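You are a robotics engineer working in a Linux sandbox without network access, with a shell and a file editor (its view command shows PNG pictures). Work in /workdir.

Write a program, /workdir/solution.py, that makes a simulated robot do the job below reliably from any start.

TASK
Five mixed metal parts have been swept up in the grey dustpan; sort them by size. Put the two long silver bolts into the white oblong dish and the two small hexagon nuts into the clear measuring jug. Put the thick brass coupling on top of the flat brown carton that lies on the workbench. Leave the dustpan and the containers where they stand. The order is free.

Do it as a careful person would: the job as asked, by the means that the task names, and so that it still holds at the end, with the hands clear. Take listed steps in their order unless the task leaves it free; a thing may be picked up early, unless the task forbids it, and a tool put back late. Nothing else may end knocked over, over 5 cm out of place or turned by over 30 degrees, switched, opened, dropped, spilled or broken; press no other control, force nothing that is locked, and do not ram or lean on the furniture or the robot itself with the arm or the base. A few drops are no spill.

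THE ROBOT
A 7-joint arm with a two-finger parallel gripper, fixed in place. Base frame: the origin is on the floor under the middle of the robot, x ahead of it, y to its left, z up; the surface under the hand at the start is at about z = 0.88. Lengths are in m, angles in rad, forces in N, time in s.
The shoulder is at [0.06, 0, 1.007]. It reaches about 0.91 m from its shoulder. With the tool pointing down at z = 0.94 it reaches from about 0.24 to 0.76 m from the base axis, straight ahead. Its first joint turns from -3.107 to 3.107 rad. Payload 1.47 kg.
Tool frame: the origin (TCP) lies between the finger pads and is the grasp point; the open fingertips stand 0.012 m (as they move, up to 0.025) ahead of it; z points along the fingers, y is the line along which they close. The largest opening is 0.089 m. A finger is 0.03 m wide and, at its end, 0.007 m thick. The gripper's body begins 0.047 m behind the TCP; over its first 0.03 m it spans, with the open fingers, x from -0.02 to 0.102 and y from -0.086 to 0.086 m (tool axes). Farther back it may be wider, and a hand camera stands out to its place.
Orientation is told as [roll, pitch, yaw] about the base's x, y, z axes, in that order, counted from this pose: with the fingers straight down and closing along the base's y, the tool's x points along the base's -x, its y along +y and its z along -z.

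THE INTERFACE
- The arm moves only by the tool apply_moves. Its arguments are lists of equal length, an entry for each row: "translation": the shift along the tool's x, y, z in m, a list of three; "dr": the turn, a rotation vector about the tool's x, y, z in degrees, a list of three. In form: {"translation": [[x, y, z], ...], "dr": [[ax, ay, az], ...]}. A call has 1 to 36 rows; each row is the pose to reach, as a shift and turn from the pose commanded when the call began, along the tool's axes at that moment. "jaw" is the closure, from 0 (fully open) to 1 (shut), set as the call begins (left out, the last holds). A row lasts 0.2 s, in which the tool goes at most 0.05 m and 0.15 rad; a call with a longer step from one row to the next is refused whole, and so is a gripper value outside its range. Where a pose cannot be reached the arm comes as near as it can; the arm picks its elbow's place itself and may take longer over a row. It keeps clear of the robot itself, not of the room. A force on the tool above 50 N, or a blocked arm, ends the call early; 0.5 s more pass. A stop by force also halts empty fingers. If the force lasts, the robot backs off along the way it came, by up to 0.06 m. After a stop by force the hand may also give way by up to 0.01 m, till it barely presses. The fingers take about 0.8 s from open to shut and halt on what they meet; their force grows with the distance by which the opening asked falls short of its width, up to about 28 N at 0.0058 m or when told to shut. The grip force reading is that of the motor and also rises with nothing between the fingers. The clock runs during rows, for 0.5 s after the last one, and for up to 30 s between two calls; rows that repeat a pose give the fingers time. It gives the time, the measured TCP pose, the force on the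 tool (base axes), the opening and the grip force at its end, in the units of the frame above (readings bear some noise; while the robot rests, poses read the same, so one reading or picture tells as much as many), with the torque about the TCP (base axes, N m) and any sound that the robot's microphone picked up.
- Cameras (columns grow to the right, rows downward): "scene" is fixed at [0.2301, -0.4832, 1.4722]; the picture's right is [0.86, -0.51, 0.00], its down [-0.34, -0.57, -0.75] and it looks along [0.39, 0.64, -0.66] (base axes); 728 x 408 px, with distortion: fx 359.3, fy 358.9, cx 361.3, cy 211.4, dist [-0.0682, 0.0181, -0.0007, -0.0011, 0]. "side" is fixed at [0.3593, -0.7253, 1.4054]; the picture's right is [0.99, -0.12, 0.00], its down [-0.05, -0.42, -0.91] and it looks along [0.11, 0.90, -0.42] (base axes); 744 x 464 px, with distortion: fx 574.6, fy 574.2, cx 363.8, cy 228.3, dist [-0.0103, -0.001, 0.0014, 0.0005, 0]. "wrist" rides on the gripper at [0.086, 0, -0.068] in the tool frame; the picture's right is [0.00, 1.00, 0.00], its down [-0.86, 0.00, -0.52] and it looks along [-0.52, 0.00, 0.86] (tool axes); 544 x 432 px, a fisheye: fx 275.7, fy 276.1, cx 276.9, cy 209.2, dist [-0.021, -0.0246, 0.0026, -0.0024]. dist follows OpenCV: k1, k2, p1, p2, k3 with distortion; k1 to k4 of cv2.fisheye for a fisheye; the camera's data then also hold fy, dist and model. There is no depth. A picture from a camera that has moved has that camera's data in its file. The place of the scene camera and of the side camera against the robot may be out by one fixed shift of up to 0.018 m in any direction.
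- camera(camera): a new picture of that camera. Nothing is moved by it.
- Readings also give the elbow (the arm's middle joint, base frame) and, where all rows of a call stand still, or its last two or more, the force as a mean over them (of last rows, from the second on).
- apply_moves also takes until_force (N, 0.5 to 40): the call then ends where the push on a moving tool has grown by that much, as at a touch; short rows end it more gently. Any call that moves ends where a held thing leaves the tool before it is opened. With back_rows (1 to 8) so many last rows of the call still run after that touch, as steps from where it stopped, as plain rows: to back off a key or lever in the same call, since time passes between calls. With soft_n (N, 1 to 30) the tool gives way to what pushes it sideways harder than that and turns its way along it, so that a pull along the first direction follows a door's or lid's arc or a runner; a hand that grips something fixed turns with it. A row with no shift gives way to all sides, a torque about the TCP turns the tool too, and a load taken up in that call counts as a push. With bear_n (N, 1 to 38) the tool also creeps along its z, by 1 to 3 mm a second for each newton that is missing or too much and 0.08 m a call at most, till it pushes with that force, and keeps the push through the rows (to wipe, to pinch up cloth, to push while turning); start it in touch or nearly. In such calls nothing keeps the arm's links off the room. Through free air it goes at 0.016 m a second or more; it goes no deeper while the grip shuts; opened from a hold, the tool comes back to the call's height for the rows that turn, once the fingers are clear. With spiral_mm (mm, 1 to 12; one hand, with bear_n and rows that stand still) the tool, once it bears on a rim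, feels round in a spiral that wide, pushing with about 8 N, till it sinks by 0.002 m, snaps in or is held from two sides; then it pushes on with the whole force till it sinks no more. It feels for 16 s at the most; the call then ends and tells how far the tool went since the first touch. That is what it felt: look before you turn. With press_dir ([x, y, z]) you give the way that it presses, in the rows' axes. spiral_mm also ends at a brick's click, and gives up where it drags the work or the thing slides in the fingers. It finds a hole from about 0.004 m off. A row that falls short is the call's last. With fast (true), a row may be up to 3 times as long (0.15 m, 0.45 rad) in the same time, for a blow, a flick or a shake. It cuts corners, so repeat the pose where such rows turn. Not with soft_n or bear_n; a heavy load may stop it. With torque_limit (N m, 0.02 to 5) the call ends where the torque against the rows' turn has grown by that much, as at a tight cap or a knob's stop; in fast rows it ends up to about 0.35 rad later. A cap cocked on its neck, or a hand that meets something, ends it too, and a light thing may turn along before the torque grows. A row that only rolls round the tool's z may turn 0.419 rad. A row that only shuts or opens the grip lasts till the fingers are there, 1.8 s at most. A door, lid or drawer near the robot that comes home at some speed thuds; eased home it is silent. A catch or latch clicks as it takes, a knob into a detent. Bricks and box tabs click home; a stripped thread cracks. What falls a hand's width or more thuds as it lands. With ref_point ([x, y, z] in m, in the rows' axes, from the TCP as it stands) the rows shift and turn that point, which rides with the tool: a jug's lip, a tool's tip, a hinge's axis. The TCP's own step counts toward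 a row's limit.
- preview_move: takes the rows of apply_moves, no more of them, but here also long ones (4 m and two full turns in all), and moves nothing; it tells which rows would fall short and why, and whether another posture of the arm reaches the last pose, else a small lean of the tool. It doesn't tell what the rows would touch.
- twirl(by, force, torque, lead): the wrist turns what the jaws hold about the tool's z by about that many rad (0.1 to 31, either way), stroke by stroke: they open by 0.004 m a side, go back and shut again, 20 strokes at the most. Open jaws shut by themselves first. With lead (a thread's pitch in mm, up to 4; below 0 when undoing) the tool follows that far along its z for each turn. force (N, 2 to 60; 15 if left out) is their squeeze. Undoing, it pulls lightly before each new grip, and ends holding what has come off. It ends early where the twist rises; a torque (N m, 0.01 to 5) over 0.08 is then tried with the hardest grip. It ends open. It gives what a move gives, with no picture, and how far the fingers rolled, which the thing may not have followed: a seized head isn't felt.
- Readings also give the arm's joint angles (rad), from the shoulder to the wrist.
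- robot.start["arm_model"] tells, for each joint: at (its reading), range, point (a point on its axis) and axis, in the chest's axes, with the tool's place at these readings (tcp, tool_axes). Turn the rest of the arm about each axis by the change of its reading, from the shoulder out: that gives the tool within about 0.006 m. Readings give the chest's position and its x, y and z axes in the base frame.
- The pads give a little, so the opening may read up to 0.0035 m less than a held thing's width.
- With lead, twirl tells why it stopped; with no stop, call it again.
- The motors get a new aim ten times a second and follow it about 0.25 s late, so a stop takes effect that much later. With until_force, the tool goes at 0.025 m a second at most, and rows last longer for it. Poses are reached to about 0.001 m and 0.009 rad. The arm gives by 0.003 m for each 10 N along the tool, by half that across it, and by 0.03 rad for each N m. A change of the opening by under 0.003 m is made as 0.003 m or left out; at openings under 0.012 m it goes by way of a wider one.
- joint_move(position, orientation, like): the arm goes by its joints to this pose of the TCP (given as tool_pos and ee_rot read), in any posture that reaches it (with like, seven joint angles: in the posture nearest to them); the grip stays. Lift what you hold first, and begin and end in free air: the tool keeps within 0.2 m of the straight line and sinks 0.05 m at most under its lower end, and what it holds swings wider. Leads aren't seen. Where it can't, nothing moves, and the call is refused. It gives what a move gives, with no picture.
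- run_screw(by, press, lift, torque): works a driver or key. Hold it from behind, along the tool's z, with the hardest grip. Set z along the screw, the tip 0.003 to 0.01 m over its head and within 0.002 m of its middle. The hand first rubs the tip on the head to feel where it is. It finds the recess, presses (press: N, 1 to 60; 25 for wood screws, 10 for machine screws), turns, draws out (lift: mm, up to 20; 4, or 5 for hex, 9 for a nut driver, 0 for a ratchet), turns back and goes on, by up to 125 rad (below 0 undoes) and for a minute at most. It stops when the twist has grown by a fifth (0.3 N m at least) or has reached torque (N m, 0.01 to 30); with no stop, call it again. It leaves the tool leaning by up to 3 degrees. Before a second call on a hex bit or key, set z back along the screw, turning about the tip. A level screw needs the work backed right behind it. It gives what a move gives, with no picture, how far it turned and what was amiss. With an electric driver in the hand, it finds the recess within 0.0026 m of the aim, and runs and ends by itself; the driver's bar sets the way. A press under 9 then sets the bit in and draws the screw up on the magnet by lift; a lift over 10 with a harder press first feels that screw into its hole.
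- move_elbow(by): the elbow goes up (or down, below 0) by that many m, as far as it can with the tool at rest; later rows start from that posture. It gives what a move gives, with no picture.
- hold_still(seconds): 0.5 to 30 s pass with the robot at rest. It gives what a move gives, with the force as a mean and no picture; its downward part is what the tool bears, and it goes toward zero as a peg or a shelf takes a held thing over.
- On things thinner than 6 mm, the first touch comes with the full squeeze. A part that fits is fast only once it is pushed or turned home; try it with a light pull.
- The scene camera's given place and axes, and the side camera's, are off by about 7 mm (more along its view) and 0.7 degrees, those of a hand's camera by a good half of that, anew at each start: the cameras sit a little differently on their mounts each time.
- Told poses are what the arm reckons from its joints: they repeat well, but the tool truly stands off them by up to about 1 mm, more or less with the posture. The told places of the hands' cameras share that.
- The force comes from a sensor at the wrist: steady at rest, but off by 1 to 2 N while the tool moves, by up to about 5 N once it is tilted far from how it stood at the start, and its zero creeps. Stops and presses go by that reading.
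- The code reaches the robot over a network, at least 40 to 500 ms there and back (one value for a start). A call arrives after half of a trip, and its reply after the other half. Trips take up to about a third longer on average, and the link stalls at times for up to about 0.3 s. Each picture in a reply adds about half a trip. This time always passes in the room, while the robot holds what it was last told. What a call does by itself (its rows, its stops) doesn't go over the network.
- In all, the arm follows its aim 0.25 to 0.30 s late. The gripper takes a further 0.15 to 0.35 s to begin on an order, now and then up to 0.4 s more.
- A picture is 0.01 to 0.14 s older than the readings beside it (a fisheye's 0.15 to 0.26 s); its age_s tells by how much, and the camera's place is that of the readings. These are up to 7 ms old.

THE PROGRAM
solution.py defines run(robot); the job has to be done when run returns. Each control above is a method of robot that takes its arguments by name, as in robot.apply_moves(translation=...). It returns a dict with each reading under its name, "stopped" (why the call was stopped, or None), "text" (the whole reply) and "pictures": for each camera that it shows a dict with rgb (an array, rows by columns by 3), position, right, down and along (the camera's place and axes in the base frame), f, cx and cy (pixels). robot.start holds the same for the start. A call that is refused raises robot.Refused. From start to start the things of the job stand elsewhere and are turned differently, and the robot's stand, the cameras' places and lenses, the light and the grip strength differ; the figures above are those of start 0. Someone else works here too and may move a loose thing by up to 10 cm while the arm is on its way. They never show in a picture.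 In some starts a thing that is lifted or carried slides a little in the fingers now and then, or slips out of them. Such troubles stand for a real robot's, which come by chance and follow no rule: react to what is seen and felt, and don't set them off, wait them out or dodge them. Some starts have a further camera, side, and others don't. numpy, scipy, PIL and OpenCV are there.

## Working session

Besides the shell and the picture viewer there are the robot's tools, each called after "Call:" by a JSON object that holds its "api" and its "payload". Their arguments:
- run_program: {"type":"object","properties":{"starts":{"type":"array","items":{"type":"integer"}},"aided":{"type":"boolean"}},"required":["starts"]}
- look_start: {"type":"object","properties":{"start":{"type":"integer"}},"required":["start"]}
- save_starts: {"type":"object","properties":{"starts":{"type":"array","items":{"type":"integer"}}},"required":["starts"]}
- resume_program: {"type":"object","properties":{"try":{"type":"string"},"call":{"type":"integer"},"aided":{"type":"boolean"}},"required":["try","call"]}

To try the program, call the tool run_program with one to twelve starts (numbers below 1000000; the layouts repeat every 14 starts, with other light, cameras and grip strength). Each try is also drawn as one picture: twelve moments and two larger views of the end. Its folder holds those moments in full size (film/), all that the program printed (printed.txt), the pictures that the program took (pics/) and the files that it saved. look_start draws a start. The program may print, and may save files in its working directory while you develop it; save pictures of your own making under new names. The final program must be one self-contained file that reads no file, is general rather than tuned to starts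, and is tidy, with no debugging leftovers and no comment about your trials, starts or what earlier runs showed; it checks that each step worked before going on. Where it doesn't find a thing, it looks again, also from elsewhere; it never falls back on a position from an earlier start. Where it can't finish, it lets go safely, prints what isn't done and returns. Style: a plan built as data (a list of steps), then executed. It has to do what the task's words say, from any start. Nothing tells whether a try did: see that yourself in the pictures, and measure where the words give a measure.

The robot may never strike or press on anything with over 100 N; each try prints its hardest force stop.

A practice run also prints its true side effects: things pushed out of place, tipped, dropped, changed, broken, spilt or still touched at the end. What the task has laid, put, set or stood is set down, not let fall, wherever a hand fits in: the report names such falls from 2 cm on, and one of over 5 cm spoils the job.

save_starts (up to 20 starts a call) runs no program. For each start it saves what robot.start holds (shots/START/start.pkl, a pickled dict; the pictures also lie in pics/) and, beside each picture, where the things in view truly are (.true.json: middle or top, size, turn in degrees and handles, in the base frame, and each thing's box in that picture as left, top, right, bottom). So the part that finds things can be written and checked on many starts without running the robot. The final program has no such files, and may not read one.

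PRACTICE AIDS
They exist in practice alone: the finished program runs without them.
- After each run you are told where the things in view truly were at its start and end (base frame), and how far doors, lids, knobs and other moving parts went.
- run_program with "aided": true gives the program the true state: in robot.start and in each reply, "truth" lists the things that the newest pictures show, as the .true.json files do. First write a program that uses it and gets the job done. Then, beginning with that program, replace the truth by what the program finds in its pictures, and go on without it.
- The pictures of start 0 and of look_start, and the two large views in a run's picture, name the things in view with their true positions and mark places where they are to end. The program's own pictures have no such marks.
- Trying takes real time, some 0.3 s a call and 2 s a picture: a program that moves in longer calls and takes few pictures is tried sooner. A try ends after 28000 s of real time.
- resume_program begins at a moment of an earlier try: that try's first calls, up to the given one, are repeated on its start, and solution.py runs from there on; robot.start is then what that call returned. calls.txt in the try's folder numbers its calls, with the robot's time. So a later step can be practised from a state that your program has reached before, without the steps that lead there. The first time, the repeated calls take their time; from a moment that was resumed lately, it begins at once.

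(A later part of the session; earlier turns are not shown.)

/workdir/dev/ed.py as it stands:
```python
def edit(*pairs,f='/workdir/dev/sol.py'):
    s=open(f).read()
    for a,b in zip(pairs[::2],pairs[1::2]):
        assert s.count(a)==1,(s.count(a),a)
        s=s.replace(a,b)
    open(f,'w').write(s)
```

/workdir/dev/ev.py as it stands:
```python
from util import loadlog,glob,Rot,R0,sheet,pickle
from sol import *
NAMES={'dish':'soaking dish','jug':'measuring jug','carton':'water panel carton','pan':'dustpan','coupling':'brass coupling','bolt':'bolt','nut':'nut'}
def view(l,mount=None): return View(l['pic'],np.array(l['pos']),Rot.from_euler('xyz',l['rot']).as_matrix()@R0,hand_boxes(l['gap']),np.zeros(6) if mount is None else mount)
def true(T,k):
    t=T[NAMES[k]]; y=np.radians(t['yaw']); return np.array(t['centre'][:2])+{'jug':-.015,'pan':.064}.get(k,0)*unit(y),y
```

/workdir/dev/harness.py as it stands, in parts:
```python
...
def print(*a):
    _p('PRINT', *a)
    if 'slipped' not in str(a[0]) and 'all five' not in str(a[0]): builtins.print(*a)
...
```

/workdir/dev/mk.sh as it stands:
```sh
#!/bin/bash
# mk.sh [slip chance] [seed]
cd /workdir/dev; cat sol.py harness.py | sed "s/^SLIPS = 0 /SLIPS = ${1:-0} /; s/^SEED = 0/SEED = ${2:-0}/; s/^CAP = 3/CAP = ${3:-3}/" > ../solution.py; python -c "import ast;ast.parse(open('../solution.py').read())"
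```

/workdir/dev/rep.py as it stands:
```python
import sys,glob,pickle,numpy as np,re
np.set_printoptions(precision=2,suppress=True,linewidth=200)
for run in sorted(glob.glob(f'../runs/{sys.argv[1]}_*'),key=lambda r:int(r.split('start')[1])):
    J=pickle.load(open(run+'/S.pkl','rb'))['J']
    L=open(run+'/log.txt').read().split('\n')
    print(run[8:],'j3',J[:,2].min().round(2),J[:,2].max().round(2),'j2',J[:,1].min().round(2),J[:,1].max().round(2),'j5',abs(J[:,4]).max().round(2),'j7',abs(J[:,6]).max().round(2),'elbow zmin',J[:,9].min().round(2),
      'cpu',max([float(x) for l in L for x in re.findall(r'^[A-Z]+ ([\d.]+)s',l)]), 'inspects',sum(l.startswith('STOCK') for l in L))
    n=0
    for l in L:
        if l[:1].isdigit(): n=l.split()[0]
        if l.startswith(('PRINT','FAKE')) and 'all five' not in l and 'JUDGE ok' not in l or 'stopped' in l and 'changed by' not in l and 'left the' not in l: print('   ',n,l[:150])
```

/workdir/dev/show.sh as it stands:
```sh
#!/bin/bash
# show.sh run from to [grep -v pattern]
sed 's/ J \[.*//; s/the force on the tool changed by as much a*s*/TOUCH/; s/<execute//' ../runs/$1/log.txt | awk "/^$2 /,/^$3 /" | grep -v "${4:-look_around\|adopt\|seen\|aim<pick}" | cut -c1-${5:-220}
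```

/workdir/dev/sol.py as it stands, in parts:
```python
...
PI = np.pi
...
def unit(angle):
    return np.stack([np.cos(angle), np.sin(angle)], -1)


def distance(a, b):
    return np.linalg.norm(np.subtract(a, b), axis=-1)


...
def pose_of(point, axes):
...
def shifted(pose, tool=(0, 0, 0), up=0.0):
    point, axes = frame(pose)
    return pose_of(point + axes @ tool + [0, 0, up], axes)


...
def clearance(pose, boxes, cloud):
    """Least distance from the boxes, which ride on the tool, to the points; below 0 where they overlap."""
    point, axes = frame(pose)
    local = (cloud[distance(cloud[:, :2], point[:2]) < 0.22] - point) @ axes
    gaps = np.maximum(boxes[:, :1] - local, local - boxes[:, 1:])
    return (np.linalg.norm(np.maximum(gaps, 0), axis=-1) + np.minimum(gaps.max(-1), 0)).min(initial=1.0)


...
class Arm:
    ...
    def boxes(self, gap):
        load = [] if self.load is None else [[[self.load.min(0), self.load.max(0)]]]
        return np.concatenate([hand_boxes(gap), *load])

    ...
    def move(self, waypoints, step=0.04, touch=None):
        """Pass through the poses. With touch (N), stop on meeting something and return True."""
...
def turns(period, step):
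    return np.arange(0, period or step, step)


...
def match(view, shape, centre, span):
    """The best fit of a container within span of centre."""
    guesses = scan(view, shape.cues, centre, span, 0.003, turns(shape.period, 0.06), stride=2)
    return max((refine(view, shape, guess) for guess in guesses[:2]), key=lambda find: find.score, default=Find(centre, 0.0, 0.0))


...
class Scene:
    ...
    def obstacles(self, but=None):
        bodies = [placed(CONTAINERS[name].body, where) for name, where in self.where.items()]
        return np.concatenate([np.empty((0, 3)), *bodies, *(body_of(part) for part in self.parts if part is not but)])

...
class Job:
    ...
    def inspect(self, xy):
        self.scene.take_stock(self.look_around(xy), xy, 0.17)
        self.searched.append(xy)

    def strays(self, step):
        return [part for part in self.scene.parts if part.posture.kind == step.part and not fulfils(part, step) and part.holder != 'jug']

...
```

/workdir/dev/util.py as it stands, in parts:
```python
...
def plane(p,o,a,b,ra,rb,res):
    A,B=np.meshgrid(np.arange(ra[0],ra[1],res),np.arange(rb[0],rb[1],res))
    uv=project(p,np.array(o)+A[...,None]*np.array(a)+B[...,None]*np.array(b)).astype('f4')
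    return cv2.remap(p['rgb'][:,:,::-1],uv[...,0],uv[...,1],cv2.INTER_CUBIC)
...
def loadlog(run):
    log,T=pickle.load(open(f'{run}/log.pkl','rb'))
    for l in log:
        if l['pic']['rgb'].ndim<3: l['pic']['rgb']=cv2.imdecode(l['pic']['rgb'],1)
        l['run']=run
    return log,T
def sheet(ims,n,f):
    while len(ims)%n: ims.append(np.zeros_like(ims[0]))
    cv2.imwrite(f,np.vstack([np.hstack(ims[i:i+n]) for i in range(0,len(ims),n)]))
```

Call:
{"api": "run_program", "payload": {"starts": [42,43,44,45,46,47,48], "aided": true}}

```text
start 42: the program ran to its end; ended at 2204 s after 729 calls; force stops 0; side effects: none; picture: runs/023_start42/film.png
truly, at the start (base frame, m): bolt middle [0.431, 0.12, 0.892], turned -90.0 degrees; soaking dish middle [0.672, 0.144, 0.922], turned -133.0 degrees; bolt middle [0.311, 0.12, 0.892], turned -90.0 degrees; nut middle [0.391, 0.07, 0.888], turned -90.0 degrees; measuring jug middle [0.571, -0.218, 0.952], turned -78.0 degrees; nut middle [0.361, 0.14, 0.888], turned -90.0 degrees; brass coupling middle [0.341, 0.07, 0.898], turned -90.0 degrees; water panel carton middle [0.502, 0.53, 0.905], turned 0.0 degrees; hose clip middle [0.271, -0.13, 0.886], turned -90.0 degrees; dustpan middle [0.371, 0.158, 0.912], turned -90.0 degrees
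truly, at the end (base frame, m): bolt middle [0.631, 0.083, 0.89], turned -142.0 degrees; soaking dish middle [0.672, 0.143, 0.922], turned -133.0 degrees; bolt middle [0.664, 0.153, 0.893], turned -43.0 degrees; nut middle [0.59, -0.235, 0.892], turned -35.0 degrees; measuring jug middle [0.571, -0.218, 0.952], turned -78.0 degrees; nut middle [0.567, -0.205, 0.888], turned -123.0 degrees; brass coupling middle [0.377, 0.296, 0.893], turned 179.0 degrees; water panel carton middle [0.502, 0.53, 0.905], turned 0.0 degrees; carton flap middle [0.328, 0.53, 0.904], turned to -0.0 degrees (shut 0.0, open 170.0)
truly, parts that move: power switch turns from 0 (shut) to 70 (open) degrees: 0 at the start, 0 to 0 on the way, 0 at the end; blower switch turns from 0 (shut) to 70 (open) degrees: 0 at the start, 0 to 0 on the way, 0 at the end; water valve lever turns from 0 (shut) to 90 (open) degrees: 0 at the start, 0 to 0 on the way, 0 at the end; humidity dial turns from 0 (shut) to 270 (open) degrees: 0 at the start, 0 to 0 on the way, 0 at the end; carton flap turns from 0 (shut) to 170 (open) degrees: -0 at the start, -0 to -0 on the way, -0 at the end; tuck tongue turns from 0 (shut) to 95 (open) degrees: -0 at the start, -0 to -0 on the way, -0 at the end
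coupling: the fingers did not close on the coupling alone
no coupling that can be taken is to be found
coupling: the fingers did not close on the coupling alone
no coupling that can be taken is to be found
NOT DONE: coupling to the carton
WRONG brass coupling [0.377, 0.296, 0.893]
JUDGE FAIL 4
calls 723 pics 241 time 2193.6 fake 10

start 43: the program ran to its end; ended at 610 s after 250 calls; force stops 0; side effects: bolt was dropped, not set down; bolt was let fall 10 cm into its place; picture: runs/023_start43/film.png
truly, at the start (base frame, m): bolt middle [0.48, 0.031, 0.892], turned -90.0 degrees; soaking dish middle [0.753, -0.074, 0.922], turned -70.0 degrees; bolt middle [0.36, 0.031, 0.892], turned -90.0 degrees; nut middle [0.44, -0.019, 0.888], turned -90.0 degrees; measuring jug middle [0.487, -0.256, 0.952], turned -7.0 degrees; nut middle [0.41, 0.051, 0.888], turned -90.0 degrees; brass coupling middle [0.39, -0.019, 0.898], turned -90.0 degrees; water panel carton middle [0.551, 0.441, 0.905], turned 0.0 degrees; tuck tongue middle [0.385, 0.441, 0.927], turned to -0.0 degrees (shut 0.0, open 95.0); carton flap middle [0.377, 0.441, 0.904], turned to -0.0 degrees (shut 0.0, open 170.0); dustpan middle [0.42, 0.069, 0.912], turned -90.0 degrees
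truly, at the end (base frame, m): bolt middle [0.79, -0.083, 0.889], turned -45.0 degrees; soaking dish middle [0.782, -0.149, 0.922], turned -70.0 degrees; bolt middle [0.777, -0.141, 0.889], turned -159.0 degrees; nut middle [0.45, -0.28, 0.888], turned -120.0 degrees; measuring jug middle [0.486, -0.256, 0.952], turned -7.0 degrees; nut middle [0.485, -0.244, 0.888], turned 115.0 degrees; brass coupling middle [0.541, 0.407, 0.944], turned -91.0 degrees; water panel carton middle [0.551, 0.441, 0.905], turned 0.0 degrees; carton flap middle [0.377, 0.441, 0.904], turned to -0.0 degrees (shut 0.0, open 170.0)
truly, parts that move: tuck tongue turns from 0 (shut) to 95 (open) degrees: -0 at the start, -0 to -0 on the way, -0 at the end; carton flap turns from 0 (shut) to 170 (open) degrees: -0 at the start, -0 to -0 on the way, -0 at the end; humidity dial turns from 0 (shut) to 270 (open) degrees: 0 at the start, 0 to 0 on the way, 0 at the end; power switch turns from 0 (shut) to 70 (open) degrees: 0 at the start, 0 to 0 on the way, 0 at the end; blower switch turns from 0 (shut) to 70 (open) degrees: 0 at the start, 0 to 0 on the way, 0 at the end; water valve lever turns from 0 (shut) to 90 (open) degrees: 0 at the start, 0 to 0 on the way, 0 at the end
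bolt: the hand finds no room around the bolt
bolt: the hand finds no room around the bolt
bolt: the hand finds no room around the bolt
a bolt fell into its place and is left there
a nut fell into its place and is left there
JUDGE ok
calls 244 pics 60 time 603.1 fake 7

start 44: the program ran to its end; ended at 586 s after 263 calls; force stops 0; side effects: none; picture: runs/023_start44/film.png
truly, at the start (base frame, m): bolt middle [0.48, 0.154, 0.892], turned -90.0 degrees; soaking dish middle [0.622, -0.075, 0.922], turned 0.0 degrees; bolt middle [0.36, 0.154, 0.892], turned -90.0 degrees; nut middle [0.44, 0.104, 0.888], turned -90.0 degrees; measuring jug middle [0.329, -0.308, 0.952], turned -166.0 degrees; nut middle [0.41, 0.174, 0.888], turned -90.0 degrees; brass coupling middle [0.39, 0.104, 0.898], turned -90.0 degrees; water panel carton middle [0.551, 0.564, 0.905], turned 0.0 degrees
truly, at the end (base frame, m): bolt middle [0.619, -0.069, 0.893], turned -91.0 degrees; soaking dish middle [0.628, -0.074, 0.922], turned 1.0 degrees; bolt middle [0.679, -0.07, 0.893], turned -90.0 degrees; nut middle [0.367, -0.311, 0.892], turned 137.0 degrees; measuring jug middle [0.329, -0.308, 0.952], turned -166.0 degrees; nut middle [0.345, -0.296, 0.888], turned -60.0 degrees; brass coupling middle [0.489, 0.53, 0.943], turned 0.0 degrees; water panel carton middle [0.551, 0.564, 0.905], turned 0.0 degrees; tuck tongue middle [0.385, 0.564, 0.927], turned to -0.0 degrees (shut 0.0, open 95.0)
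truly, parts that move: tuck tongue turns from 0 (shut) to 95 (open) degrees: -0 at the start, -0 to -0 on the way, -0 at the end; humidity dial turns from 0 (shut) to 270 (open) degrees: 0 at the start, 0 to 0 on the way, 0 at the end; power switch turns from 0 (shut) to 70 (open) degrees: 0 at the start, 0 to 0 on the way, 0 at the end; blower switch turns from 0 (shut) to 70 (open) degrees: 0 at the start, 0 to 0 on the way, 0 at the end; water valve lever turns from 0 (shut) to 90 (open) degrees: 0 at the start, 0 to 0 on the way, 0 at the end; carton flap turns from 0 (shut) to 170 (open) degrees: -0 at the start, -0 to -0 on the way, -0 at the end
bolt: the fingers did not close on the bolt alone
nut: the fingers did not close on the nut alone
nut: the fingers did not close on the nut alone
a nut fell into its place and is left there
JUDGE ok
calls 257 pics 57 time 577.1 fake 6

start 45: the program ran to its end; ended at 1550 s after 582 calls; force stops 0; side effects: none; picture: runs/023_start45/film.png
truly, at the start (base frame, m): bolt middle [0.247, 0.487, 0.892], turned -45.0 degrees; soaking dish middle [0.504, 0.517, 0.922], turned -23.0 degrees; bolt middle [0.162, 0.402, 0.892], turned -45.0 degrees; nut middle [0.254, 0.424, 0.888], turned -45.0 degrees; measuring jug middle [0.433, 0.102, 0.952], turned -116.0 degrees; nut middle [0.183, 0.452, 0.888], turned -45.0 degrees; brass coupling middle [0.218, 0.388, 0.898], turned -45.0 degrees; water panel carton middle [0.007, 0.827, 0.905], turned 45.0 degrees; hose clip middle [0.31, 0.197, 0.886], turned -45.0 degrees
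truly, at the end (base frame, m): bolt middle [0.469, 0.544, 0.893], turned -112.0 degrees; soaking dish middle [0.504, 0.517, 0.922], turned -23.0 degrees; bolt middle [0.53, 0.512, 0.89], turned -21.0 degrees; nut middle [0.438, 0.114, 0.888], turned -161.0 degrees; measuring jug middle [0.433, 0.102, 0.952], turned -116.0 degrees; nut middle [0.439, 0.117, 0.896], turned -44.0 degrees; brass coupling middle [-0.003, 0.771, 0.943], turned -42.0 degrees; water panel carton middle [0.004, 0.831, 0.905], turned 45.0 degrees; dustpan middle [0.178, 0.471, 0.912], turned -45.0 degrees
truly, parts that move: humidity dial turns from 0 (shut) to 270 (open) degrees: 0 at the start, 0 to 0 on the way, 0 at the end; power switch turns from 0 (shut) to 70 (open) degrees: 0 at the start, 0 to 0 on the way, 0 at the end; blower switch turns from 0 (shut) to 70 (open) degrees: 0 at the start, 0 to 0 on the way, 0 at the end; water valve lever turns from 0 (shut) to 90 (open) degrees: 0 at the start, 0 to 0 on the way, 0 at the end; carton flap turns from 0 (shut) to 170 (open) degrees: -0 at the start, -0 to -0 on the way, 0 at the end; tuck tongue turns from 0 (shut) to 95 (open) degrees: -0 at the start, -0 to -0 on the way, -0 at the end; humidifier door turns from 0 (shut) to 112 (open) degrees: 0.1 at the start, 0.1 to 0.1 on the way, 0.1 at the end
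bolt: the fingers did not close on the bolt alone
nut: the hand finds no room around the nut
nut: the hand finds no room around the nut
no nut that can be taken is to be found
no nut that can be taken is to be found
NOT DONE: nut to the jug
JUDGE ok
calls 576 pics 199 time 1540.9 fake 8

start 46: the program ran to its end; ended at 513 s after 206 calls; force stops 0; side effects: none; picture: runs/023_start46/film.png
truly, at the start (base frame, m): bolt middle [0.48, -0.013, 0.892], turned -90.0 degrees; soaking dish middle [0.76, -0.115, 0.922], turned 40.0 degrees; bolt middle [0.36, -0.013, 0.892], turned -90.0 degrees; nut middle [0.44, -0.063, 0.888], turned -90.0 degrees; measuring jug middle [0.365, -0.39, 0.952], turned 92.0 degrees; nut middle [0.41, 0.007, 0.888], turned -90.0 degrees; brass coupling middle [0.39, -0.063, 0.898], turned -90.0 degrees; water panel carton middle [0.551, 0.397, 0.905], turned 0.0 degrees; dustpan middle [0.42, 0.025, 0.912], turned -90.0 degrees; hose clip middle [0.32, -0.263, 0.886], turned -90.0 degrees; power switch middle [0.664, -0.395, 1.126], turned to 0.0 degrees (shut 0.0, open 70.0); humidity dial middle [0.665, -0.435, 1.228], turned to 0.0 degrees (shut 0.0, open 270.0)
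truly, at the end (base frame, m): bolt middle [0.791, -0.088, 0.893], turned 39.0 degrees; soaking dish middle [0.76, -0.115, 0.922], turned 40.0 degrees; bolt middle [0.725, -0.146, 0.89], turned -44.0 degrees; nut middle [0.367, -0.404, 0.888], turned -126.0 degrees; measuring jug middle [0.365, -0.39, 0.952], turned 92.0 degrees; nut middle [0.373, -0.402, 0.896], turned 178.0 degrees; brass coupling middle [0.514, 0.375, 0.943], turned 38.0 degrees; water panel carton middle [0.551, 0.397, 0.905], turned 0.0 degrees; carton flap middle [0.377, 0.397, 0.904], turned to -0.0 degrees (shut 0.0, open 170.0)
truly, parts that move: power switch turns from 0 (shut) to 70 (open) degrees: 0 at the start, 0 to 0 on the way, 0 at the end; humidity dial turns from 0 (shut) to 270 (open) degrees: 0 at the start, 0 to 0 on the way, 0 at the end; blower switch turns from 0 (shut) to 70 (open) degrees: 0 at the start, 0 to 0 on the way, 0 at the end; water valve lever turns from 0 (shut) to 90 (open) degrees: 0 at the start, 0 to 0 on the way, 0 at the end; carton flap turns from 0 (shut) to 170 (open) degrees: -0 at the start, -0 to -0 on the way, -0 at the end; tuck tongue turns from 0 (shut) to 95 (open) degrees: -0 at the start, -0 to -0 on the way, -0 at the end; humidifier door turns from 0 (shut) to 112 (open) degrees: 0.1 at the start, 0.1 to 0.1 on the way, 0.1 at the end
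coupling: the fingers met something beside the coupling
JUDGE ok
calls 200 pics 44 time 504.0 fake 3

start 47: the program ran to its end; ended at 1088 s after 393 calls; force stops 0; side effects: none; picture: runs/023_start47/film.png
truly, at the start (base frame, m): bolt middle [0.58, 0.12, 0.892], turned -90.0 degrees; soaking dish middle [0.755, 0.143, 0.922], turned 96.0 degrees; bolt middle [0.46, 0.12, 0.892], turned -90.0 degrees; nut middle [0.54, 0.07, 0.888], turned -90.0 degrees; measuring jug middle [0.489, -0.312, 0.952], turned -11.0 degrees; nut middle [0.51, 0.14, 0.888], turned -90.0 degrees; brass coupling middle [0.49, 0.07, 0.898], turned -90.0 degrees; water panel carton middle [0.651, 0.53, 0.905], turned 0.0 degrees; dustpan middle [0.52, 0.158, 0.912], turned -90.0 degrees
truly, at the end (base frame, m): bolt middle [0.769, 0.105, 0.893], turned -177.0 degrees; soaking dish middle [0.756, 0.143, 0.922], turned 96.0 degrees; bolt middle [0.756, 0.161, 0.893], turned 3.0 degrees; nut middle [0.489, -0.28, 0.888], turned -5.0 degrees; measuring jug middle [0.489, -0.312, 0.952], turned -11.0 degrees; nut middle [0.587, -0.381, 0.888], turned -103.0 degrees; brass coupling middle [0.589, 0.495, 0.944], turned -87.0 degrees; water panel carton middle [0.651, 0.53, 0.905], turned 0.0 degrees
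truly, parts that move: humidity dial turns from 0 (shut) to 270 (open) degrees: 0 at the start, 0 to 0 on the way, 0 at the end; power switch turns from 0 (shut) to 70 (open) degrees: 0 at the start, 0 to 0 on the way, 0 at the end; blower switch turns from 0 (shut) to 70 (open) degrees: 0 at the start, 0 to 0 on the way, 0 at the end; water valve lever turns from 0 (shut) to 90 (open) degrees: 0 at the start, 0 to 0 on the way, 0 at the end; carton flap turns from 0 (shut) to 170 (open) degrees: -0 at the start, -0 to -0 on the way, -0 at the end; tuck tongue turns from 0 (shut) to 95 (open) degrees: -0 at the start, -0 to -0 on the way, -0 at the end; humidifier door turns from 0 (shut) to 112 (open) degrees: 0.1 at the start, 0.1 to 0.1 on the way, 0.1 at the end
no nut that can be taken is to be found
no nut that can be taken is to be found
NOT DONE: nut to the jug
WRONG nut [0.587, -0.381, 0.888]
JUDGE FAIL 4
calls 387 pics 138 time 1077.6 fake 3

start 48: the program ran to its end; ended at 477 s after 199 calls; force stops 0; side effects: none; picture: runs/023_start48/film.png
truly, at the start (base frame, m): bolt middle [0.242, 0.437, 0.892], turned -45.0 degrees; soaking dish middle [0.632, 0.486, 0.922], turned -142.0 degrees; bolt middle [0.157, 0.352, 0.892], turned -45.0 degrees; nut middle [0.249, 0.373, 0.888], turned -45.0 degrees; measuring jug middle [0.507, -0.024, 0.952], turned 97.0 degrees; nut middle [0.178, 0.402, 0.888], turned -45.0 degrees; brass coupling middle [0.213, 0.338, 0.898], turned -45.0 degrees; water panel carton middle [0.002, 0.777, 0.905], turned 45.0 degrees; dustpan middle [0.173, 0.421, 0.912], turned -45.0 degrees; hose clip middle [0.305, 0.147, 0.886], turned -45.0 degrees
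truly, at the end (base frame, m): bolt middle [0.572, 0.46, 0.893], turned -56.0 degrees; soaking dish middle [0.633, 0.487, 0.922], turned -142.0 degrees; bolt middle [0.612, 0.487, 0.889], turned -52.0 degrees; nut middle [0.516, -0.031, 0.888], turned -76.0 degrees; measuring jug middle [0.506, -0.024, 0.952], turned 97.0 degrees; nut middle [0.478, -0.025, 0.888], turned -135.0 degrees; brass coupling middle [-0.011, 0.723, 0.944], turned -46.0 degrees; water panel carton middle [0.002, 0.777, 0.905], turned 45.0 degrees; dustpan middle [0.171, 0.422, 0.912], turned -45.0 degrees
truly, parts that move: humidity dial turns from 0 (shut) to 270 (open) degrees: 0 at the start, 0 to 0 on the way, 0 at the end; power switch turns from 0 (shut) to 70 (open) degrees: 0 at the start, 0 to 0 on the way, 0 at the end; blower switch turns from 0 (shut) to 70 (open) degrees: 0 at the start, 0 to 0 on the way, 0 at the end; water valve lever turns from 0 (shut) to 90 (open) degrees: 0 at the start, 0 to 0 on the way, 0 at the end; tuck tongue turns from 0 (shut) to 95 (open) degrees: -0 at the start, -0 to -0 on the way, -0 at the end; carton flap turns from 0 (shut) to 170 (open) degrees: -0 at the start, -0 to -0 on the way, -0 at the end; humidifier door turns from 0 (shut) to 112 (open) degrees: 0.1 at the start, 0.1 to 0.1 on the way, 0.1 at the end
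JUDGE ok
calls 193 pics 40 time 468.9 fake 4
```

```bash
cd /workdir/dev; python rep.py 023 | grep -v "slipped" | awk '/^023/{print ""; print; next} {printf "%s:%s ", $1, ($2=="FAKE"?"F":substr($0, index($0,$3), 45))}' | cut -c1-700; ./show.sh 023_start42 15 110 'look_around\|adopt\|seen\|^[0-9]* \(PIC\|joint\|move_\|hold\)\|travel\|lower\|RELEA\|until_force.: 5\|jaw.: 0' 170 | head -40
```

```text
023_start42 j3 -0.66 1.1 j2 -1.14 0.68 j5 0.65 j7 2.06 elbow zmin 1.17 cpu 14.2 inspects 70
44:F 65:F 103:F 163:coupling: the fingers did not close on the co 295:no coupling that can be taken is to be found 328:F 367:F 387:F 437:F 476:F 497:F 517:F 577:coupling: the fingers did not close on the co 716:no coupling that can be taken is to be found 723:NOT DONE: coupling to the carton 723:WRONG brass coupling [0.377, 0.296, 0.893] 723:JUDGE FAIL 4 
023_start43 j3 -0.96 0.79 j2 -0.65 0.87 j5 0.53 j7 2.52 elbow zmin 1.17 cpu 6.9 inspects 13
62:F 116:F 141:bolt: the hand finds no room around the bolt 147:bolt: the hand finds no room around the bolt 156:bolt: the hand finds no room around the bolt 162:a bolt fell into its place and is left there 193:F 213:F 237:a nut fell into its place and is left there 
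023_start44 j3 -0.96 0.62 j2 -0.63 0.73 j5 0.36 j7 1.96 elbow zmin 1.2 cpu 6.1 inspects 11
26:F 79:bolt: the fingers did not close on the bolt a 118:F 138:F 158:F 178:F 193:nut: the fingers did not close on the nut alo 207:nut: the fingers did not close on the nut alo 226:F 250:a nut fell into its place and is left there 
023_start45 j3 -0.99 1.1 j2 -0.86 0.99 j5 0.78 j7 2.33 elbow zmin 1.15 cpu 11.8 inspects 57
27:F 47:F 67:F 87:F 107:F 162:bolt: the fingers did not close on the bolt a 182:F 202:F 222:F 289:nut: the hand finds no room around the nut 295:nut: the hand finds no room around the nut 431:no nut that can be taken is to be found 569:no nut that can be taken is to be found 576:NOT DONE: nut to the jug 
023_start46 j3 -0.72 0.4 j2 -0.62 0.85 j5 0.39 j7 2.44 elbow zmin 1.16 cpu 11.0 inspects 7
20:coupling: the fingers met something beside th 76:F 151:F 
023_start47 j3 -0.48 3.02 j2 -0.7 1.06 j5 0.85 j7 2.36 elbow zmin 1.18 cpu 12.4 inspects 40
64:F 121:F 141:F 259:no nut that can be taken is to be found 380:no nut that can be taken is to be found 387:NOT DONE: nut to the jug 387:WRONG nut [0.587, -0.381, 0.888] 387:JUDGE FAIL 4 
023_start48 j3 -0.21 0.99 j2 -0.5 0.82 j5 0.41 j7 1.63 elbow zmin 1.17 cpu 12.6 inspects 6
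65:F 85:F 105:F 162:F 
GRASP 0.0s coupling@pan[0.343 0.067] y1.60 s0.89 e3 (array([0.3427, 0.067 , 0.9091]), array([4.51, 0.  , 0.  ]), 0.051)
20 apply pick<attempt 9 {'until_force': 3} [0.3425, 0.067, 0.9091] [ 4.51 -0.    0.  ]  [-0.1, -0.2, 0.1] 0.0507 58.0
21 apply pick<attempt 1 {'jaw': 1.0} [0.3425, 0.067, 0.9094] [ 4.51 -0.    0.  ]  [-0.3, -0.1, -0.1] 0.0308 60.1
22 apply pick<attempt 3 {} [0.3429, 0.0663, 0.9292] [ 4.51 -0.    0.  ]  [0.1, 0.1, -1.2] 0.0308 61.8
PRINT coupling: the part slipped from the fingers
STOCK 3.4s coupling@pan[0.335 0.069] y1.60 s0.90 e1; nut@pan[0.391 0.07 ] y0.00 s0.97 e0; nut@pan[0.361 0.139] y0.00 s0.96 e1; bolt@pan[0.312 0.122] y1.60 s0.89 e2; bolt@
GRASP 0.0s coupling@pan[0.335 0.069] y1.60 s0.90 e1 (array([0.3347, 0.069 , 0.9091]), array([4.5, 0. , 0. ]), 0.051)
GRASP 0.0s coupling@pan[0.336 0.067] y1.60 s0.89 e3 (array([0.3357, 0.0673, 0.9091]), array([4.5, 0. , 0. ]), 0.051)
37 apply pick<attempt 9 {'until_force': 3} [0.3354, 0.0669, 0.9095] [4.5 0.  0. ]  [-0.1, -0.2, -0.1] 0.0507 101.8
38 apply pick<attempt 1 {'jaw': 1.0} [0.3355, 0.067, 0.9095] [ 4.5  0.  -0. ]  [0.1, -0.3, -0.2] 0.0308 104.2
39 apply pick<attempt 3 {} [0.3356, 0.0673, 0.9296] [ 4.5  0.  -0. ]  [0.0, 0.1, -0.8] 0.0308 105.8
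FAKE SLIP
PRINT coupling: the part slipped from the fingers
STOCK 3.5s coupling@pan[0.348 0.071] y1.60 s0.89 e1; nut@pan[0.391 0.069] y0.00 s0.97 e1; nut@pan[0.361 0.139] y0.00 s0.95 e1; bolt@pan[0.312 0.121] y1.60 s0.93 e1; bolt@
GRASP 0.0s coupling@pan[0.348 0.071] y1.60 s0.89 e1 (array([0.3446, 0.0713, 0.9091]), array([4.5, 0. , 0. ]), 0.045)
GRASP 0.1s coupling@pan[0.35  0.069] y1.60 s0.89 e4 (array([0.3496, 0.0686, 0.9104]), array([2.94, 0.  , 0.  ]), 0.074)
58 apply pick<attempt 9 {'until_force': 3} [0.3501, 0.0695, 0.9103] [ 2.93  0.   -0.  ]  [-0.1, 0.0, -0.3] 0.0739 155.6
59 apply pick<attempt 1 {'jaw': 1.0} [0.35, 0.0688, 0.9105] [2.94 0.   0.  ]  [-0.1, 0.3, -0.2] 0.0521 158.0
60 apply pick<attempt 3 {} [0.3502, 0.0692, 0.9308] [2.94 0.   0.  ]  [-0.1, 0.0, -0.8] 0.0521 159.6
FAKE SLIP
PRINT coupling: the part slipped from the fingers
STOCK 5.6s coupling@pan[0.357 0.077] y1.60 s0.90 e1; nut@pan[0.391 0.07 ] y0.00 s0.97 e0; nut@pan[0.361 0.139] y0.00 s0.96 e1; bolt@pan[0.312 0.119] y1.60 s0.92 e1; bolt@
GRASP 0.0s coupling@pan[0.357 0.077] y1.60 s0.90 e1 (array([0.3567, 0.0774, 0.907 ]), array([2.92, 0.  , 0.  ]), 0.074)
GRASP 0.0s coupling@pan[0.355 0.078] y1.60 s0.87 e1 (array([0.3549, 0.0784, 0.9068]), array([2.91, 0.  , 0.  ]), 0.074)
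78 apply pick<attempt 9 {'until_force': 3} [0.3545, 0.0781, 0.9063] [2.91 0.   0.  ]  [-0.3, 0.0, -0.4] 0.0745 207.1
79 apply pick<attempt 1 {'jaw': 1.0} [0.3544, 0.0781, 0.907] [2.91 0.01 0.  ]  [-0.1, -0.1, 0.0] 0.0521 209.5
80 apply pick<attempt 3 {} [0.3549, 0.0787, 0.9272] [2.91 0.01 0.  ]  [0.1, -0.1, -0.9] 0.0521 211.1
PRINT coupling: the part slipped from the fingers
STOCK 5.2s coupling@pan[0.389 0.106] y1.60 s0.89 e1; nut@pan[0.362 0.14 ] y0.00 s0.97 e1; nut@pan[0.391 0.07 ] y0.00 s0.94 e1; bolt@pan[0.431 0.122] y1.60 s0.91 e1; bolt@
GRASP 0.4s coupling@pan[0.389 0.106] y1.60 s0.89 e1 (array([0.3864, 0.106 , 0.9091]), array([4.43, 0.  , 0.  ]), 0.045)
GRASP 0.4s coupling@pan[0.39  0.104] y1.52 s0.89 e3 (array([0.3897, 0.0898, 0.9121]), array([4.4 , 0.08, 0.24]), 0.051)
96 apply pick<attempt 9 {'until_force': 3} [0.3904, 0.09, 0.9124] [4.39 0.08 0.24]  [0.1, 0.4, 0.6] 0.0511 253.9
97 apply pick<attempt 1 {'jaw': 1.0} [0.3904, 0.09, 0.9125] [4.39 0.08 0.24]  [0.1, 0.2, 0.5] 0.0319 256.5
98 apply pick<attempt 3 {} [0.3899, 0.0849, 0.9316] [4.41 0.08 0.24]  [-0.1, 0.2, -0.6] 0.0319 258.1
FAKE SLIP
PRINT coupling: the part slipped from the fingers
STOCK 9.2s nut@pan[0.362 0.14 ] y0.00 s0.97 e1; nut@pan[0.391 0.07 ] y0.00 s0.94 e1; bolt@pan[0.433 0.121] y1.60 s0.92 e1; bolt@pan[0.312 0.12 ] y1.60 s0.88 e2
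```

```bash
cd /workdir/dev && ./show.sh 023_start42 103 165 'look_around\|adopt\|seen\|^[0-9]* \(PIC\|joint\|move_\|hold\)\|travel\|lower\|RELEA\|until_force.: 5\|jaw.: 0' 170 | head -30; python - <<'EOF'
from ev import *
from util import plane
ims=[]
for run,n,c in ('023_start42',103,[.377,.296,.895]),('023_start47',141,[.587,-.381,.885]),('023_start43',116,[.79,-.1,.885]):
    log,_=loadlog('../runs/'+run); c=np.array(c)
    for l in [l for l in log if l['n']>n and distance(l['pos'][:2],c[:2])<.25][:6]:
        im=plane(l['pic'],c,[1,0,0],[0,-1,0],(-.1,.1),(-.1,.1),.00094)[:212,:212].copy(); cv2.putText(im,f"{run[9:]} {l['n']} {np.round(l['pos'][:2],2)}",(1,12),0,.4,(0,255,255)); ims.append(im)
sheet(ims,6,'a.png')
EOF
```

```text
FAKE SLIP
PRINT coupling: the part slipped from the fingers
STOCK 9.2s nut@pan[0.362 0.14 ] y0.00 s0.97 e1; nut@pan[0.391 0.07 ] y0.00 s0.94 e1; bolt@pan[0.433 0.121] y1.60 s0.92 e1; bolt@pan[0.312 0.12 ] y1.60 s0.88 e2
STOCK 5.2s nut@pan[0.392 0.069] y0.00 s0.97 e1; nut@pan[0.362 0.14 ] y0.00 s0.96 e1; bolt@pan[0.431 0.122] y1.60 s0.90 e1; bolt@pan[0.312 0.121] y1.68 s0.86 e1
STOCK 8.7s nut@pan[0.392 0.069] y0.00 s0.97 e1; nut@pan[0.362 0.14 ] y0.00 s0.96 e1; bolt@pan[0.431 0.122] y1.60 s0.90 e1; bolt@pan[0.312 0.121] y1.68 s0.86 e1
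STOCK 6.9s nut@pan[0.392 0.069] y0.00 s0.97 e1; nut@pan[0.362 0.14 ] y0.00 s0.96 e1; bolt@pan[0.431 0.122] y1.60 s0.90 e1; bolt@pan[0.312 0.121] y1.68 s0.86 e1
STOCK 3.3s nut@pan[0.362 0.141] y0.00 s0.98 e1; nut@pan[0.391 0.07 ] y0.00 s0.97 e1; bolt@pan[0.431 0.122] y1.60 s0.90 e2; bolt@pan[0.312 0.121] y1.52 s0.85 e1
STOCK 4.4s nut@pan[0.364 0.139] y0.00 s0.97 e2; nut@pan[0.393 0.069] y0.00 s0.96 e2; bolt@pan[0.432 0.122] y1.60 s0.93 e1; bolt@pan[0.312 0.121] y1.52 s0.85 e1
STOCK 3.8s nut@pan[0.364 0.139] y0.00 s0.97 e2; nut@pan[0.393 0.069] y0.00 s0.96 e2; bolt@pan[0.433 0.121] y1.60 s0.87 e1; bolt@pan[0.312 0.121] y1.52 s0.85 e1
STOCK 3.0s coupling@None[0.378 0.296] y0.00 s0.79 e0; nut@pan[0.361 0.142] y0.00 s0.97 e2; nut@pan[0.393 0.069] y0.00 s0.96 e2; bolt@pan[0.312 0.121] y1.60 s0.89 e1; bolt
GRASP 0.1s coupling@None[0.378 0.296] y0.00 s0.79 e0 (array([0.3933, 0.2964, 0.9099]), array([ 2.41, -0.37,  0.33]), 0.051)
GRASP 0.1s coupling@None[0.381 0.297] y0.00 s0.75 e3 (array([0.3964, 0.2974, 0.9099]), array([ 2.42, -0.37,  0.33]), 0.051)
158 apply pick<attempt 9 {'until_force': 3} [0.3968, 0.2977, 0.9103] [ 2.42 -0.37  0.33]  [-0.5, 0.5, 0.2] 0.0507 442.7
159 apply pick<attempt 1 {'jaw': 1.0} [0.3966, 0.2975, 0.9103] [ 2.42 -0.37  0.33]  [-0.3, 0.1, 0.5] 0.0315 444.5
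160 apply pick<attempt 3 {} [0.4058, 0.2972, 0.927] [ 2.43 -0.38  0.32]  [-0.8, 0.4, -2.6] 0.0315 446.1
162 apply pick<attempt 4 {'until_force': 8} [0.3965, 0.2986, 0.9109] [ 2.42 -0.37  0.33]  [-0.7, 0.3, -0.2] 0.0315 449.4
PRINT coupling: the fingers did not close on the coupling alone
```

View /workdir/dev/a.png

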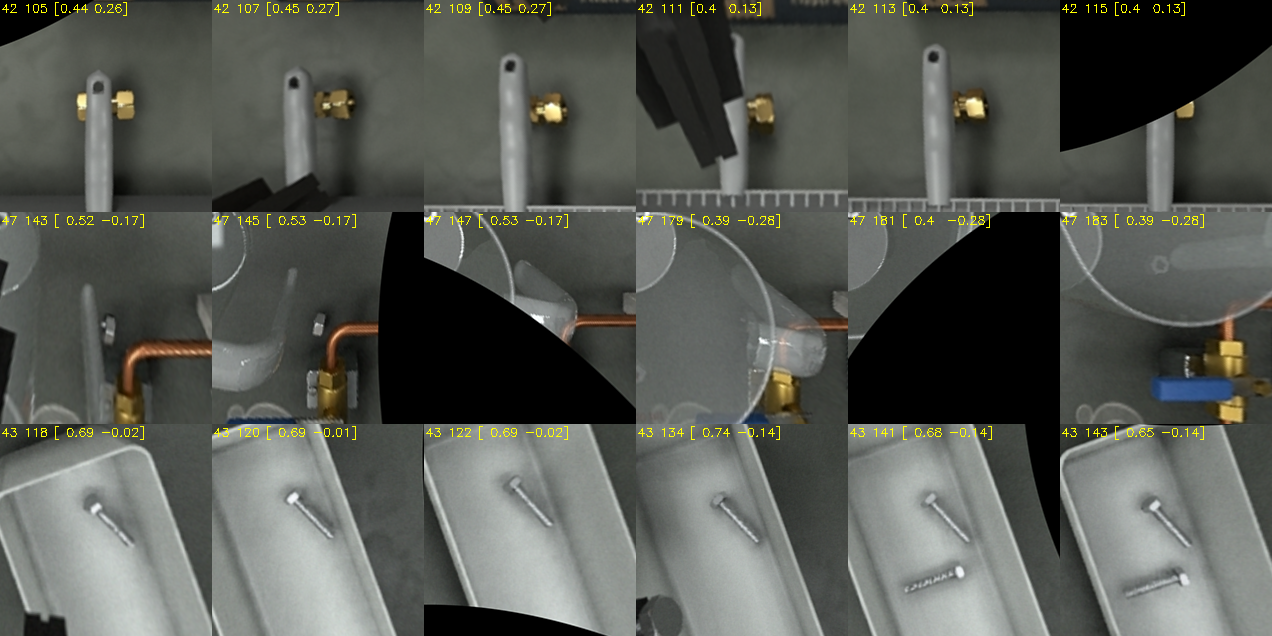

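```bash
cd /workdir/dev && cat > t16.py <<'EOF'
import re,glob,sys,numpy as np
for run in sorted(sum([glob.glob(f'../runs/{p}_*') for p in sys.argv[1:]],[])):
    try: L=open(run+'/log.txt').read().split('\n')
    except: continue
    p0=None;fake=False
    for i,l in enumerate(L):
        m=re.match(r'(\d+) (?:apply|hold_) (\S+) (\d+) (\{.*?\}) \[(\S+), (\S+), (\S+)\].*\] (\S+) (\S+) J',l)
        if m:
            p=np.array([float(m.group(k)) for k in (5,6,7)]); t=float(m.group(9)); last=l
            if "'jaw': 1.0" in l and 'pick' in m.group(2): p0,t0=p,t
        if 'slipped' in l and not L[i-1].startswith('FAKE'):
            print(run[8:],l.split()[1],'dxy %.3f dz %.3f dt %.1f'%(np.hypot(*(p-p0)[:2]),p[2]-p0[2],t-t0),last.split()[2],re.search(r'stopped in row \d+|$',last).group(0))
EOF
python t16.py 010 011 012 013 014 023; ./show.sh 023_start46 13 45 'look_around\|adopt\|^[0-9]* \(PIC\|joint\|move_\|hold\)\|travel\|lower\|RELEA' 250 | head -30
```

```text
010_start2 bolt: dxy 0.060 dz 0.082 dt 6.0 travel<set_down<execute stopped in row 9
011_start5 coupling: dxy 0.089 dz 0.070 dt 3.1 travel<set_down<execute stopped in row 10
011_start5 nut: dxy 0.000 dz 0.070 dt 2.5 travel<set_down<execute stopped in row 4
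011_start6 coupling: dxy 0.212 dz 0.080 dt 4.6 travel<set_down<execute stopped in row 18
011_start6 bolt: dxy 0.009 dz 0.070 dt 4.6 travel<set_down<execute stopped in row 5
011_start8 bolt: dxy 0.011 dz 0.070 dt 6.8 travel<set_down<execute stopped in row 5
011_start8 nut: dxy 0.219 dz 0.069 dt 5.9 travel<set_down<execute stopped in row 20
011_start9 nut: dxy 0.075 dz 0.071 dt 3.3 travel<set_down<execute stopped in row 10
011_start9 nut: dxy 0.031 dz 0.078 dt 2.8 travel<set_down<execute stopped in row 7
013_start5 nut: dxy 0.238 dz 0.114 dt 5.4 travel<set_down<execute stopped in row 19
013_start5 nut: dxy 0.046 dz 0.135 dt 3.4 travel<set_down<execute stopped in row 8
014_start15 bolt: dxy 0.091 dz 0.081 dt 5.4 travel<set_down<execute stopped in row 9
014_start15 bolt: dxy 0.058 dz 0.101 dt 8.7 travel<set_down<execute stopped in row 10
014_start15 nut: dxy 0.039 dz 0.107 dt 2.7 travel<set_down<execute stopped in row 5
014_start16 coupling: dxy 0.002 dz 0.070 dt 1.9 travel<set_down<execute stopped in row 5
014_start16 coupling: dxy 0.017 dz 0.072 dt 2.2 travel<set_down<execute stopped in row 6
014_start16 bolt: dxy 0.031 dz 0.069 dt 6.5 travel<set_down<execute stopped in row 6
014_start17 coupling: dxy 0.002 dz 0.070 dt 2.4 travel<set_down<execute stopped in row 5
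014_start17 bolt: dxy 0.009 dz 0.069 dt 9.8 travel<set_down<execute stopped in row 5
014_start17 bolt: dxy 0.019 dz 0.102 dt 7.5 travel<set_down<execute stopped in row 6
014_start17 nut: dxy 0.026 dz 0.070 dt 3.3 travel<set_down<execute stopped in row 6
023_start42 coupling: dxy 0.023 dz 0.070 dt 5.2 travel<set_down<attempt stopped in row 5
023_start42 coupling: dxy 0.068 dz 0.070 dt 5.9 travel<set_down<attempt stopped in row 8
023_start42 bolt: dxy 0.001 dz 0.020 dt 1.7 pick<attempt<execute stopped in row 3
023_start42 bolt: dxy 0.001 dz 0.020 dt 1.8 pick<attempt<execute stopped in row 3
023_start43 bolt: dxy 0.000 dz 0.070 dt 6.9 travel<set_down<attempt stopped in row 3
023_start43 bolt: dxy 0.001 dz 0.077 dt 11.2 travel<set_down<attempt stopped in row 6
023_start43 bolt: dxy 0.025 dz 0.070 dt 7.9 travel<set_down<attempt stopped in row 8
023_start43 nut: dxy 0.265 dz 0.171 dt 7.8 travel<set_down<attempt stopped in row 20
023_start46 coupling: dxy 0.034 dz 0.069 dt 4.4 travel<set_down<attempt stopped in row 6
023_start46 bolt: dxy 0.064 dz 0.070 dt 13.2 travel<set_down<attempt stopped in row 7
  seen 0.6s coupling@pan[ 0.391 -0.062] y1.60 s0.90 e1; nut@pan[0.411 0.007] y0.00 s0.92 e1; nut@pan[ 0.441 -0.064] y0.00 s0.88 e2; bolt@pan[ 0.482 -0.014] y1.60 s0.92 e2; bolt@pan[ 0.36 -0.01] y1.60 s0.89 e3; bolt@pan[ 0.39  -0.077] y1.68 s0.69 e71;
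  seen 0.6s coupling@pan[ 0.389 -0.061] y1.60 s0.88 e2; nut@pan[ 0.441 -0.063] y0.00 s0.98 e1; nut@pan[0.411 0.009] y0.00 s0.96 e2; bolt@pan[ 0.482 -0.011] y1.60 s0.84 e2; bolt@pan[ 0.359 -0.006] y1.68 s0.82 e7; boltE@pan[0.486 0.005] y0.00 s0.81 e19
  seen 0.5s coupling@pan[ 0.389 -0.066] y1.52 s0.88 e3; nut@pan[0.409 0.008] y0.00 s0.98 e1; nut@pan[ 0.44  -0.064] y0.00 s0.97 e1; bolt@pan[ 0.48  -0.012] y1.60 s0.83 e1; bolt@pan[ 0.358 -0.01 ] y1.60 s0.80 e3; boltE@pan[0.407 0.012] y0.00 s0.85 e53
CAL [ 0.0008  0.0001  0.0001 -0.      0.0004 -0.0001]
  seen 0.8s coupling@pan[ 0.39  -0.061] y1.60 s0.90 e2; nut@pan[0.41  0.007] y0.00 s0.93 e1; nut@pan[ 0.44  -0.064] y0.00 s0.88 e1; bolt@pan[ 0.481 -0.014] y1.60 s0.91 e2; bolt@pan[ 0.359 -0.01 ] y1.60 s0.89 e3; bolt@pan[ 0.389 -0.076] y1.68 s0.69 e7
  seen 0.8s coupling@pan[ 0.389 -0.061] y1.60 s0.88 e2; nut@pan[ 0.441 -0.064] y0.00 s0.98 e2; nut@pan[0.41  0.008] y0.00 s0.96 e1; bolt@pan[ 0.482 -0.012] y1.60 s0.85 e2; bolt@pan[ 0.359 -0.007] y1.68 s0.81 e6; boltE@pan[0.486 0.004] y0.00 s0.82 e18
  seen 0.7s coupling@pan[ 0.389 -0.066] y1.60 s0.88 e3; nut@pan[0.41  0.008] y0.00 s0.98 e1; nut@pan[ 0.441 -0.064] y0.00 s0.97 e1; bolt@pan[ 0.481 -0.012] y1.60 s0.84 e1; bolt@pan[ 0.359 -0.01 ] y1.60 s0.80 e3; boltE@pan[0.408 0.012] y0.00 s0.85 e54
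STOCK 2.8s coupling@pan[ 0.389 -0.063] y1.60 s0.90 e1; nut@pan[ 0.44  -0.064] y0.00 s0.98 e1; nut@pan[0.41  0.008] y0.00 s0.98 e1; bolt@pan[ 0.481 -0.013] y1.60 s0.91 e1; bolt@pan[ 0.359 -0.009] y1.60 s0.89 e4
GRASP 0.0s coupling@pan[ 0.389 -0.063] y1.60 s0.90 e1 (array([ 0.3892, -0.0629,  0.9091]), array([1.79, 0.  , 0.  ]), 0.051)
14 apply pick<attempt 1 {'jaw': 0.43} [0.4125, -0.0372, 1.11] [ 4.72 -0.   -0.  ]  [0.0, 0.1, -0.3] 0.0508 39.5
  seen 0.1s coupling@pan[ 0.389 -0.06 ] y1.68 s0.89 e3; bolt@pan[ 0.361 -0.015] y1.60 s0.69 e3
GRASP 0.0s coupling@pan[ 0.389 -0.06 ] y1.68 s0.89 e3 (array([ 0.3892, -0.0602,  0.9091]), array([1.86, 0.  , 0.  ]), 0.051)
19 apply pick<attempt 15 {'until_force': 5} [0.3898, -0.0601, 0.9341] [ 1.86 -0.    0.01]  [-0.6, -0.1, -0.2] 0.0508 52.5
20 apply pick<attempt 9 {'until_force': 3} [0.3898, -0.0601, 0.9337] [1.86 0.   0.01] stopped in row 3: TOUCH [-0.2, -0.1, 0.3] 0.0508 53.8
PRINT coupling: the fingers met something beside the coupling
  seen 0.9s coupling@pan[ 0.409 -0.037] y1.60 s0.89 e2; nut@pan[0.409 0.008] y0.00 s0.84 e1; nut@pan[ 0.441 -0.064] y0.00 s0.80 e1; bolt@pan[ 0.482 -0.016] y1.60 s0.91 e4; bolt@pan[ 0.359 -0.018] y1.52 s0.81 e5; bolt@pan[ 0.425 -0.055] y2.40 s0.69 e7
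  seen 0.9s coupling@pan[ 0.409 -0.038] y1.60 s0.90 e1; nut@pan[ 0.441 -0.063] y0.00 s0.96 e1; nut@pan[0.411 0.009] y0.00 s0.96 e2; bolt@pan[ 0.482 -0.011] y1.60 s0.88 e3; bolt@pan[ 0.36 -0.01] y1.60 s0.81 e3; bolt@None[ 0.194 -0.06 ] y0.00 s0.71 e17
  seen 1.2s coupling@pan[ 0.41  -0.038] y1.60 s0.90 e2; nut@pan[ 0.442 -0.064] y0.00 s0.98 e2; nut@pan[0.411 0.008] y0.00 s0.97 e1; bolt@pan[ 0.483 -0.009] y1.52 s0.88 e5; bolt@pan[ 0.36  -0.009] y1.60 s0.85 e4; bolt@None[ 0.202 -0.01 ] y0.96 s0.69 e
STOCK 3.7s coupling@pan[ 0.409 -0.038] y1.60 s0.90 e2; nut@pan[ 0.441 -0.064] y0.00 s0.98 e1; nut@pan[0.41  0.008] y0.00 s0.97 e1; bolt@pan[ 0.482 -0.012] y1.60 s0.91 e2; bolt@pan[ 0.36 -0.01] y1.60 s0.85 e3
GRASP 0.0s coupling@pan[ 0.409 -0.038] y1.60 s0.90 e2 (array([ 0.412 , -0.0327,  0.9091]), array([1.69, 0.  , 0.  ]), 0.045)
27 apply pick<attempt 1 {'jaw': 0.49} [0.3901, -0.0597, 1.1098] [ 4.71 -0.    0.  ]  [-0.2, 0.0, -0.4] 0.0448 70.2
  seen 0.1s coupling@pan[ 0.408 -0.036] y1.52 s0.90 e3; nut@pan[ 0.44  -0.064] y0.00 s0.89 e1; bolt@pan[ 0.358 -0.016] y1.60 s0.76 e4
GRASP 0.0s coupling@pan[ 0.408 -0.036] y1.52 s0.90 e3 (array([ 0.4114, -0.0312,  0.9091]), array([1.61, 0.  , 0.  ]), 0.045)
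32 apply pick<attempt 16 {'until_force': 5} [0.412, -0.0311, 0.9341] [ 1.61 -0.    0.  ]  [-0.1, 0.2, 0.0] 0.0448 83.6
33 apply pick<attempt 9 {'until_force': 3} [0.4106, -0.0314, 0.909] [ 1.61  0.   -0.  ]  [-0.2, 0.3, -0.1] 0.0448 86.1
34 apply pick<attempt 1 {'jaw': 1.0} [0.4105, -0.0316, 0.9091] [1.61 0.   0.  ]  [-0.4, 0.6, 1.0] 0.0308 87.4
35 apply pick<attempt 3 {} [0.4106, -0.0319, 0.9296] [1.62 0.   0.  ]  [-0.1, 0.4, -1.2] 0.0308 88.7
PRINT coupling: the part slipped from the fingers
  seen 0.9s couplingE@pan[ 0.411 -0.038] y0.00 s0.71 e1; nut@pan[0.412 0.007] y0.00 s0.95 e1; nut@pan[ 0.442 -0.064] y0.00 s0.94 e1; bolt@pan[ 0.361 -0.011] y1.60 s0.89 e2; bolt@pan[ 0.483 -0.015] y1.60 s0.84 e3; bolt@pan[ 0.403 -0.009] y1.20 s0.71 e
  seen 0.9s couplingE@pan[ 0.412 -0.038] y0.00 s0.73 e0; coupling@pan[ 0.402 -0.039] y0.16 s0.70 e10; nut@pan[ 0.442 -0.064] y0.00 s0.98 e1; nut@pan[0.411 0.007] y0.00 s0.97 e0; bolt@pan[ 0.482 -0.008] y1.60 s0.85 e5; bolt@pan[ 0.36  -0.013] y1.68 s0
```

```bash
cd /workdir/dev && cat > p8.py <<'EOF'
from ed import edit
edit("""def hover_height(name):""",
'''def plan_lift(arm, cloud):
    """Poses that raise the held part a little, having slid it out from under what overhangs it."""
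    (point, axes), boxes = arm.frame, arm.boxes(arm.gap)
    overhead = cloud[cloud[:, 2] > point[2] + 0.01]
    for reach, way in product(np.arange(0, 0.06, 0.01), unit(turns(2 * PI, PI / 4))):
        pose = pose_of(point + [*reach * way, 0.001], axes)
        room = min(clearance(shifted(pose, (0, 0, -back)), boxes, overhead) for back in np.arange(0, 0.07, 0.01))
        if room > (0.003 if reach else -0.005):
            return [pose, shifted(pose, (0, 0, -0.02))]
    return [shifted(arm.pose, (0, 0, -0.02))]


def hover_height(name):''',
"""            arm.move([shifted(low, (0, 0, -0.02))], 0.01)
""","""            lift = plan_lift(arm, self.scene.obstacles(but=part))
            arm.move(lift, 0.01)
""",
"arm.move([low], 0.005, touch=8)","arm.move([*lift[::-1], low], 0.005, touch=8)",
"""            self.inspect(xy)

    def hover""","""            self.inspect(xy)
            if self.strays(step):
                self.trouble_spots.insert(0, xy)

    def hover""",
"# where attempts went wrong, latest first","# where attempts went wrong or a stray was seen from, latest first")
EOF
python p8.py && ./mk.sh 0 0 3
```

```text
(no output)
```

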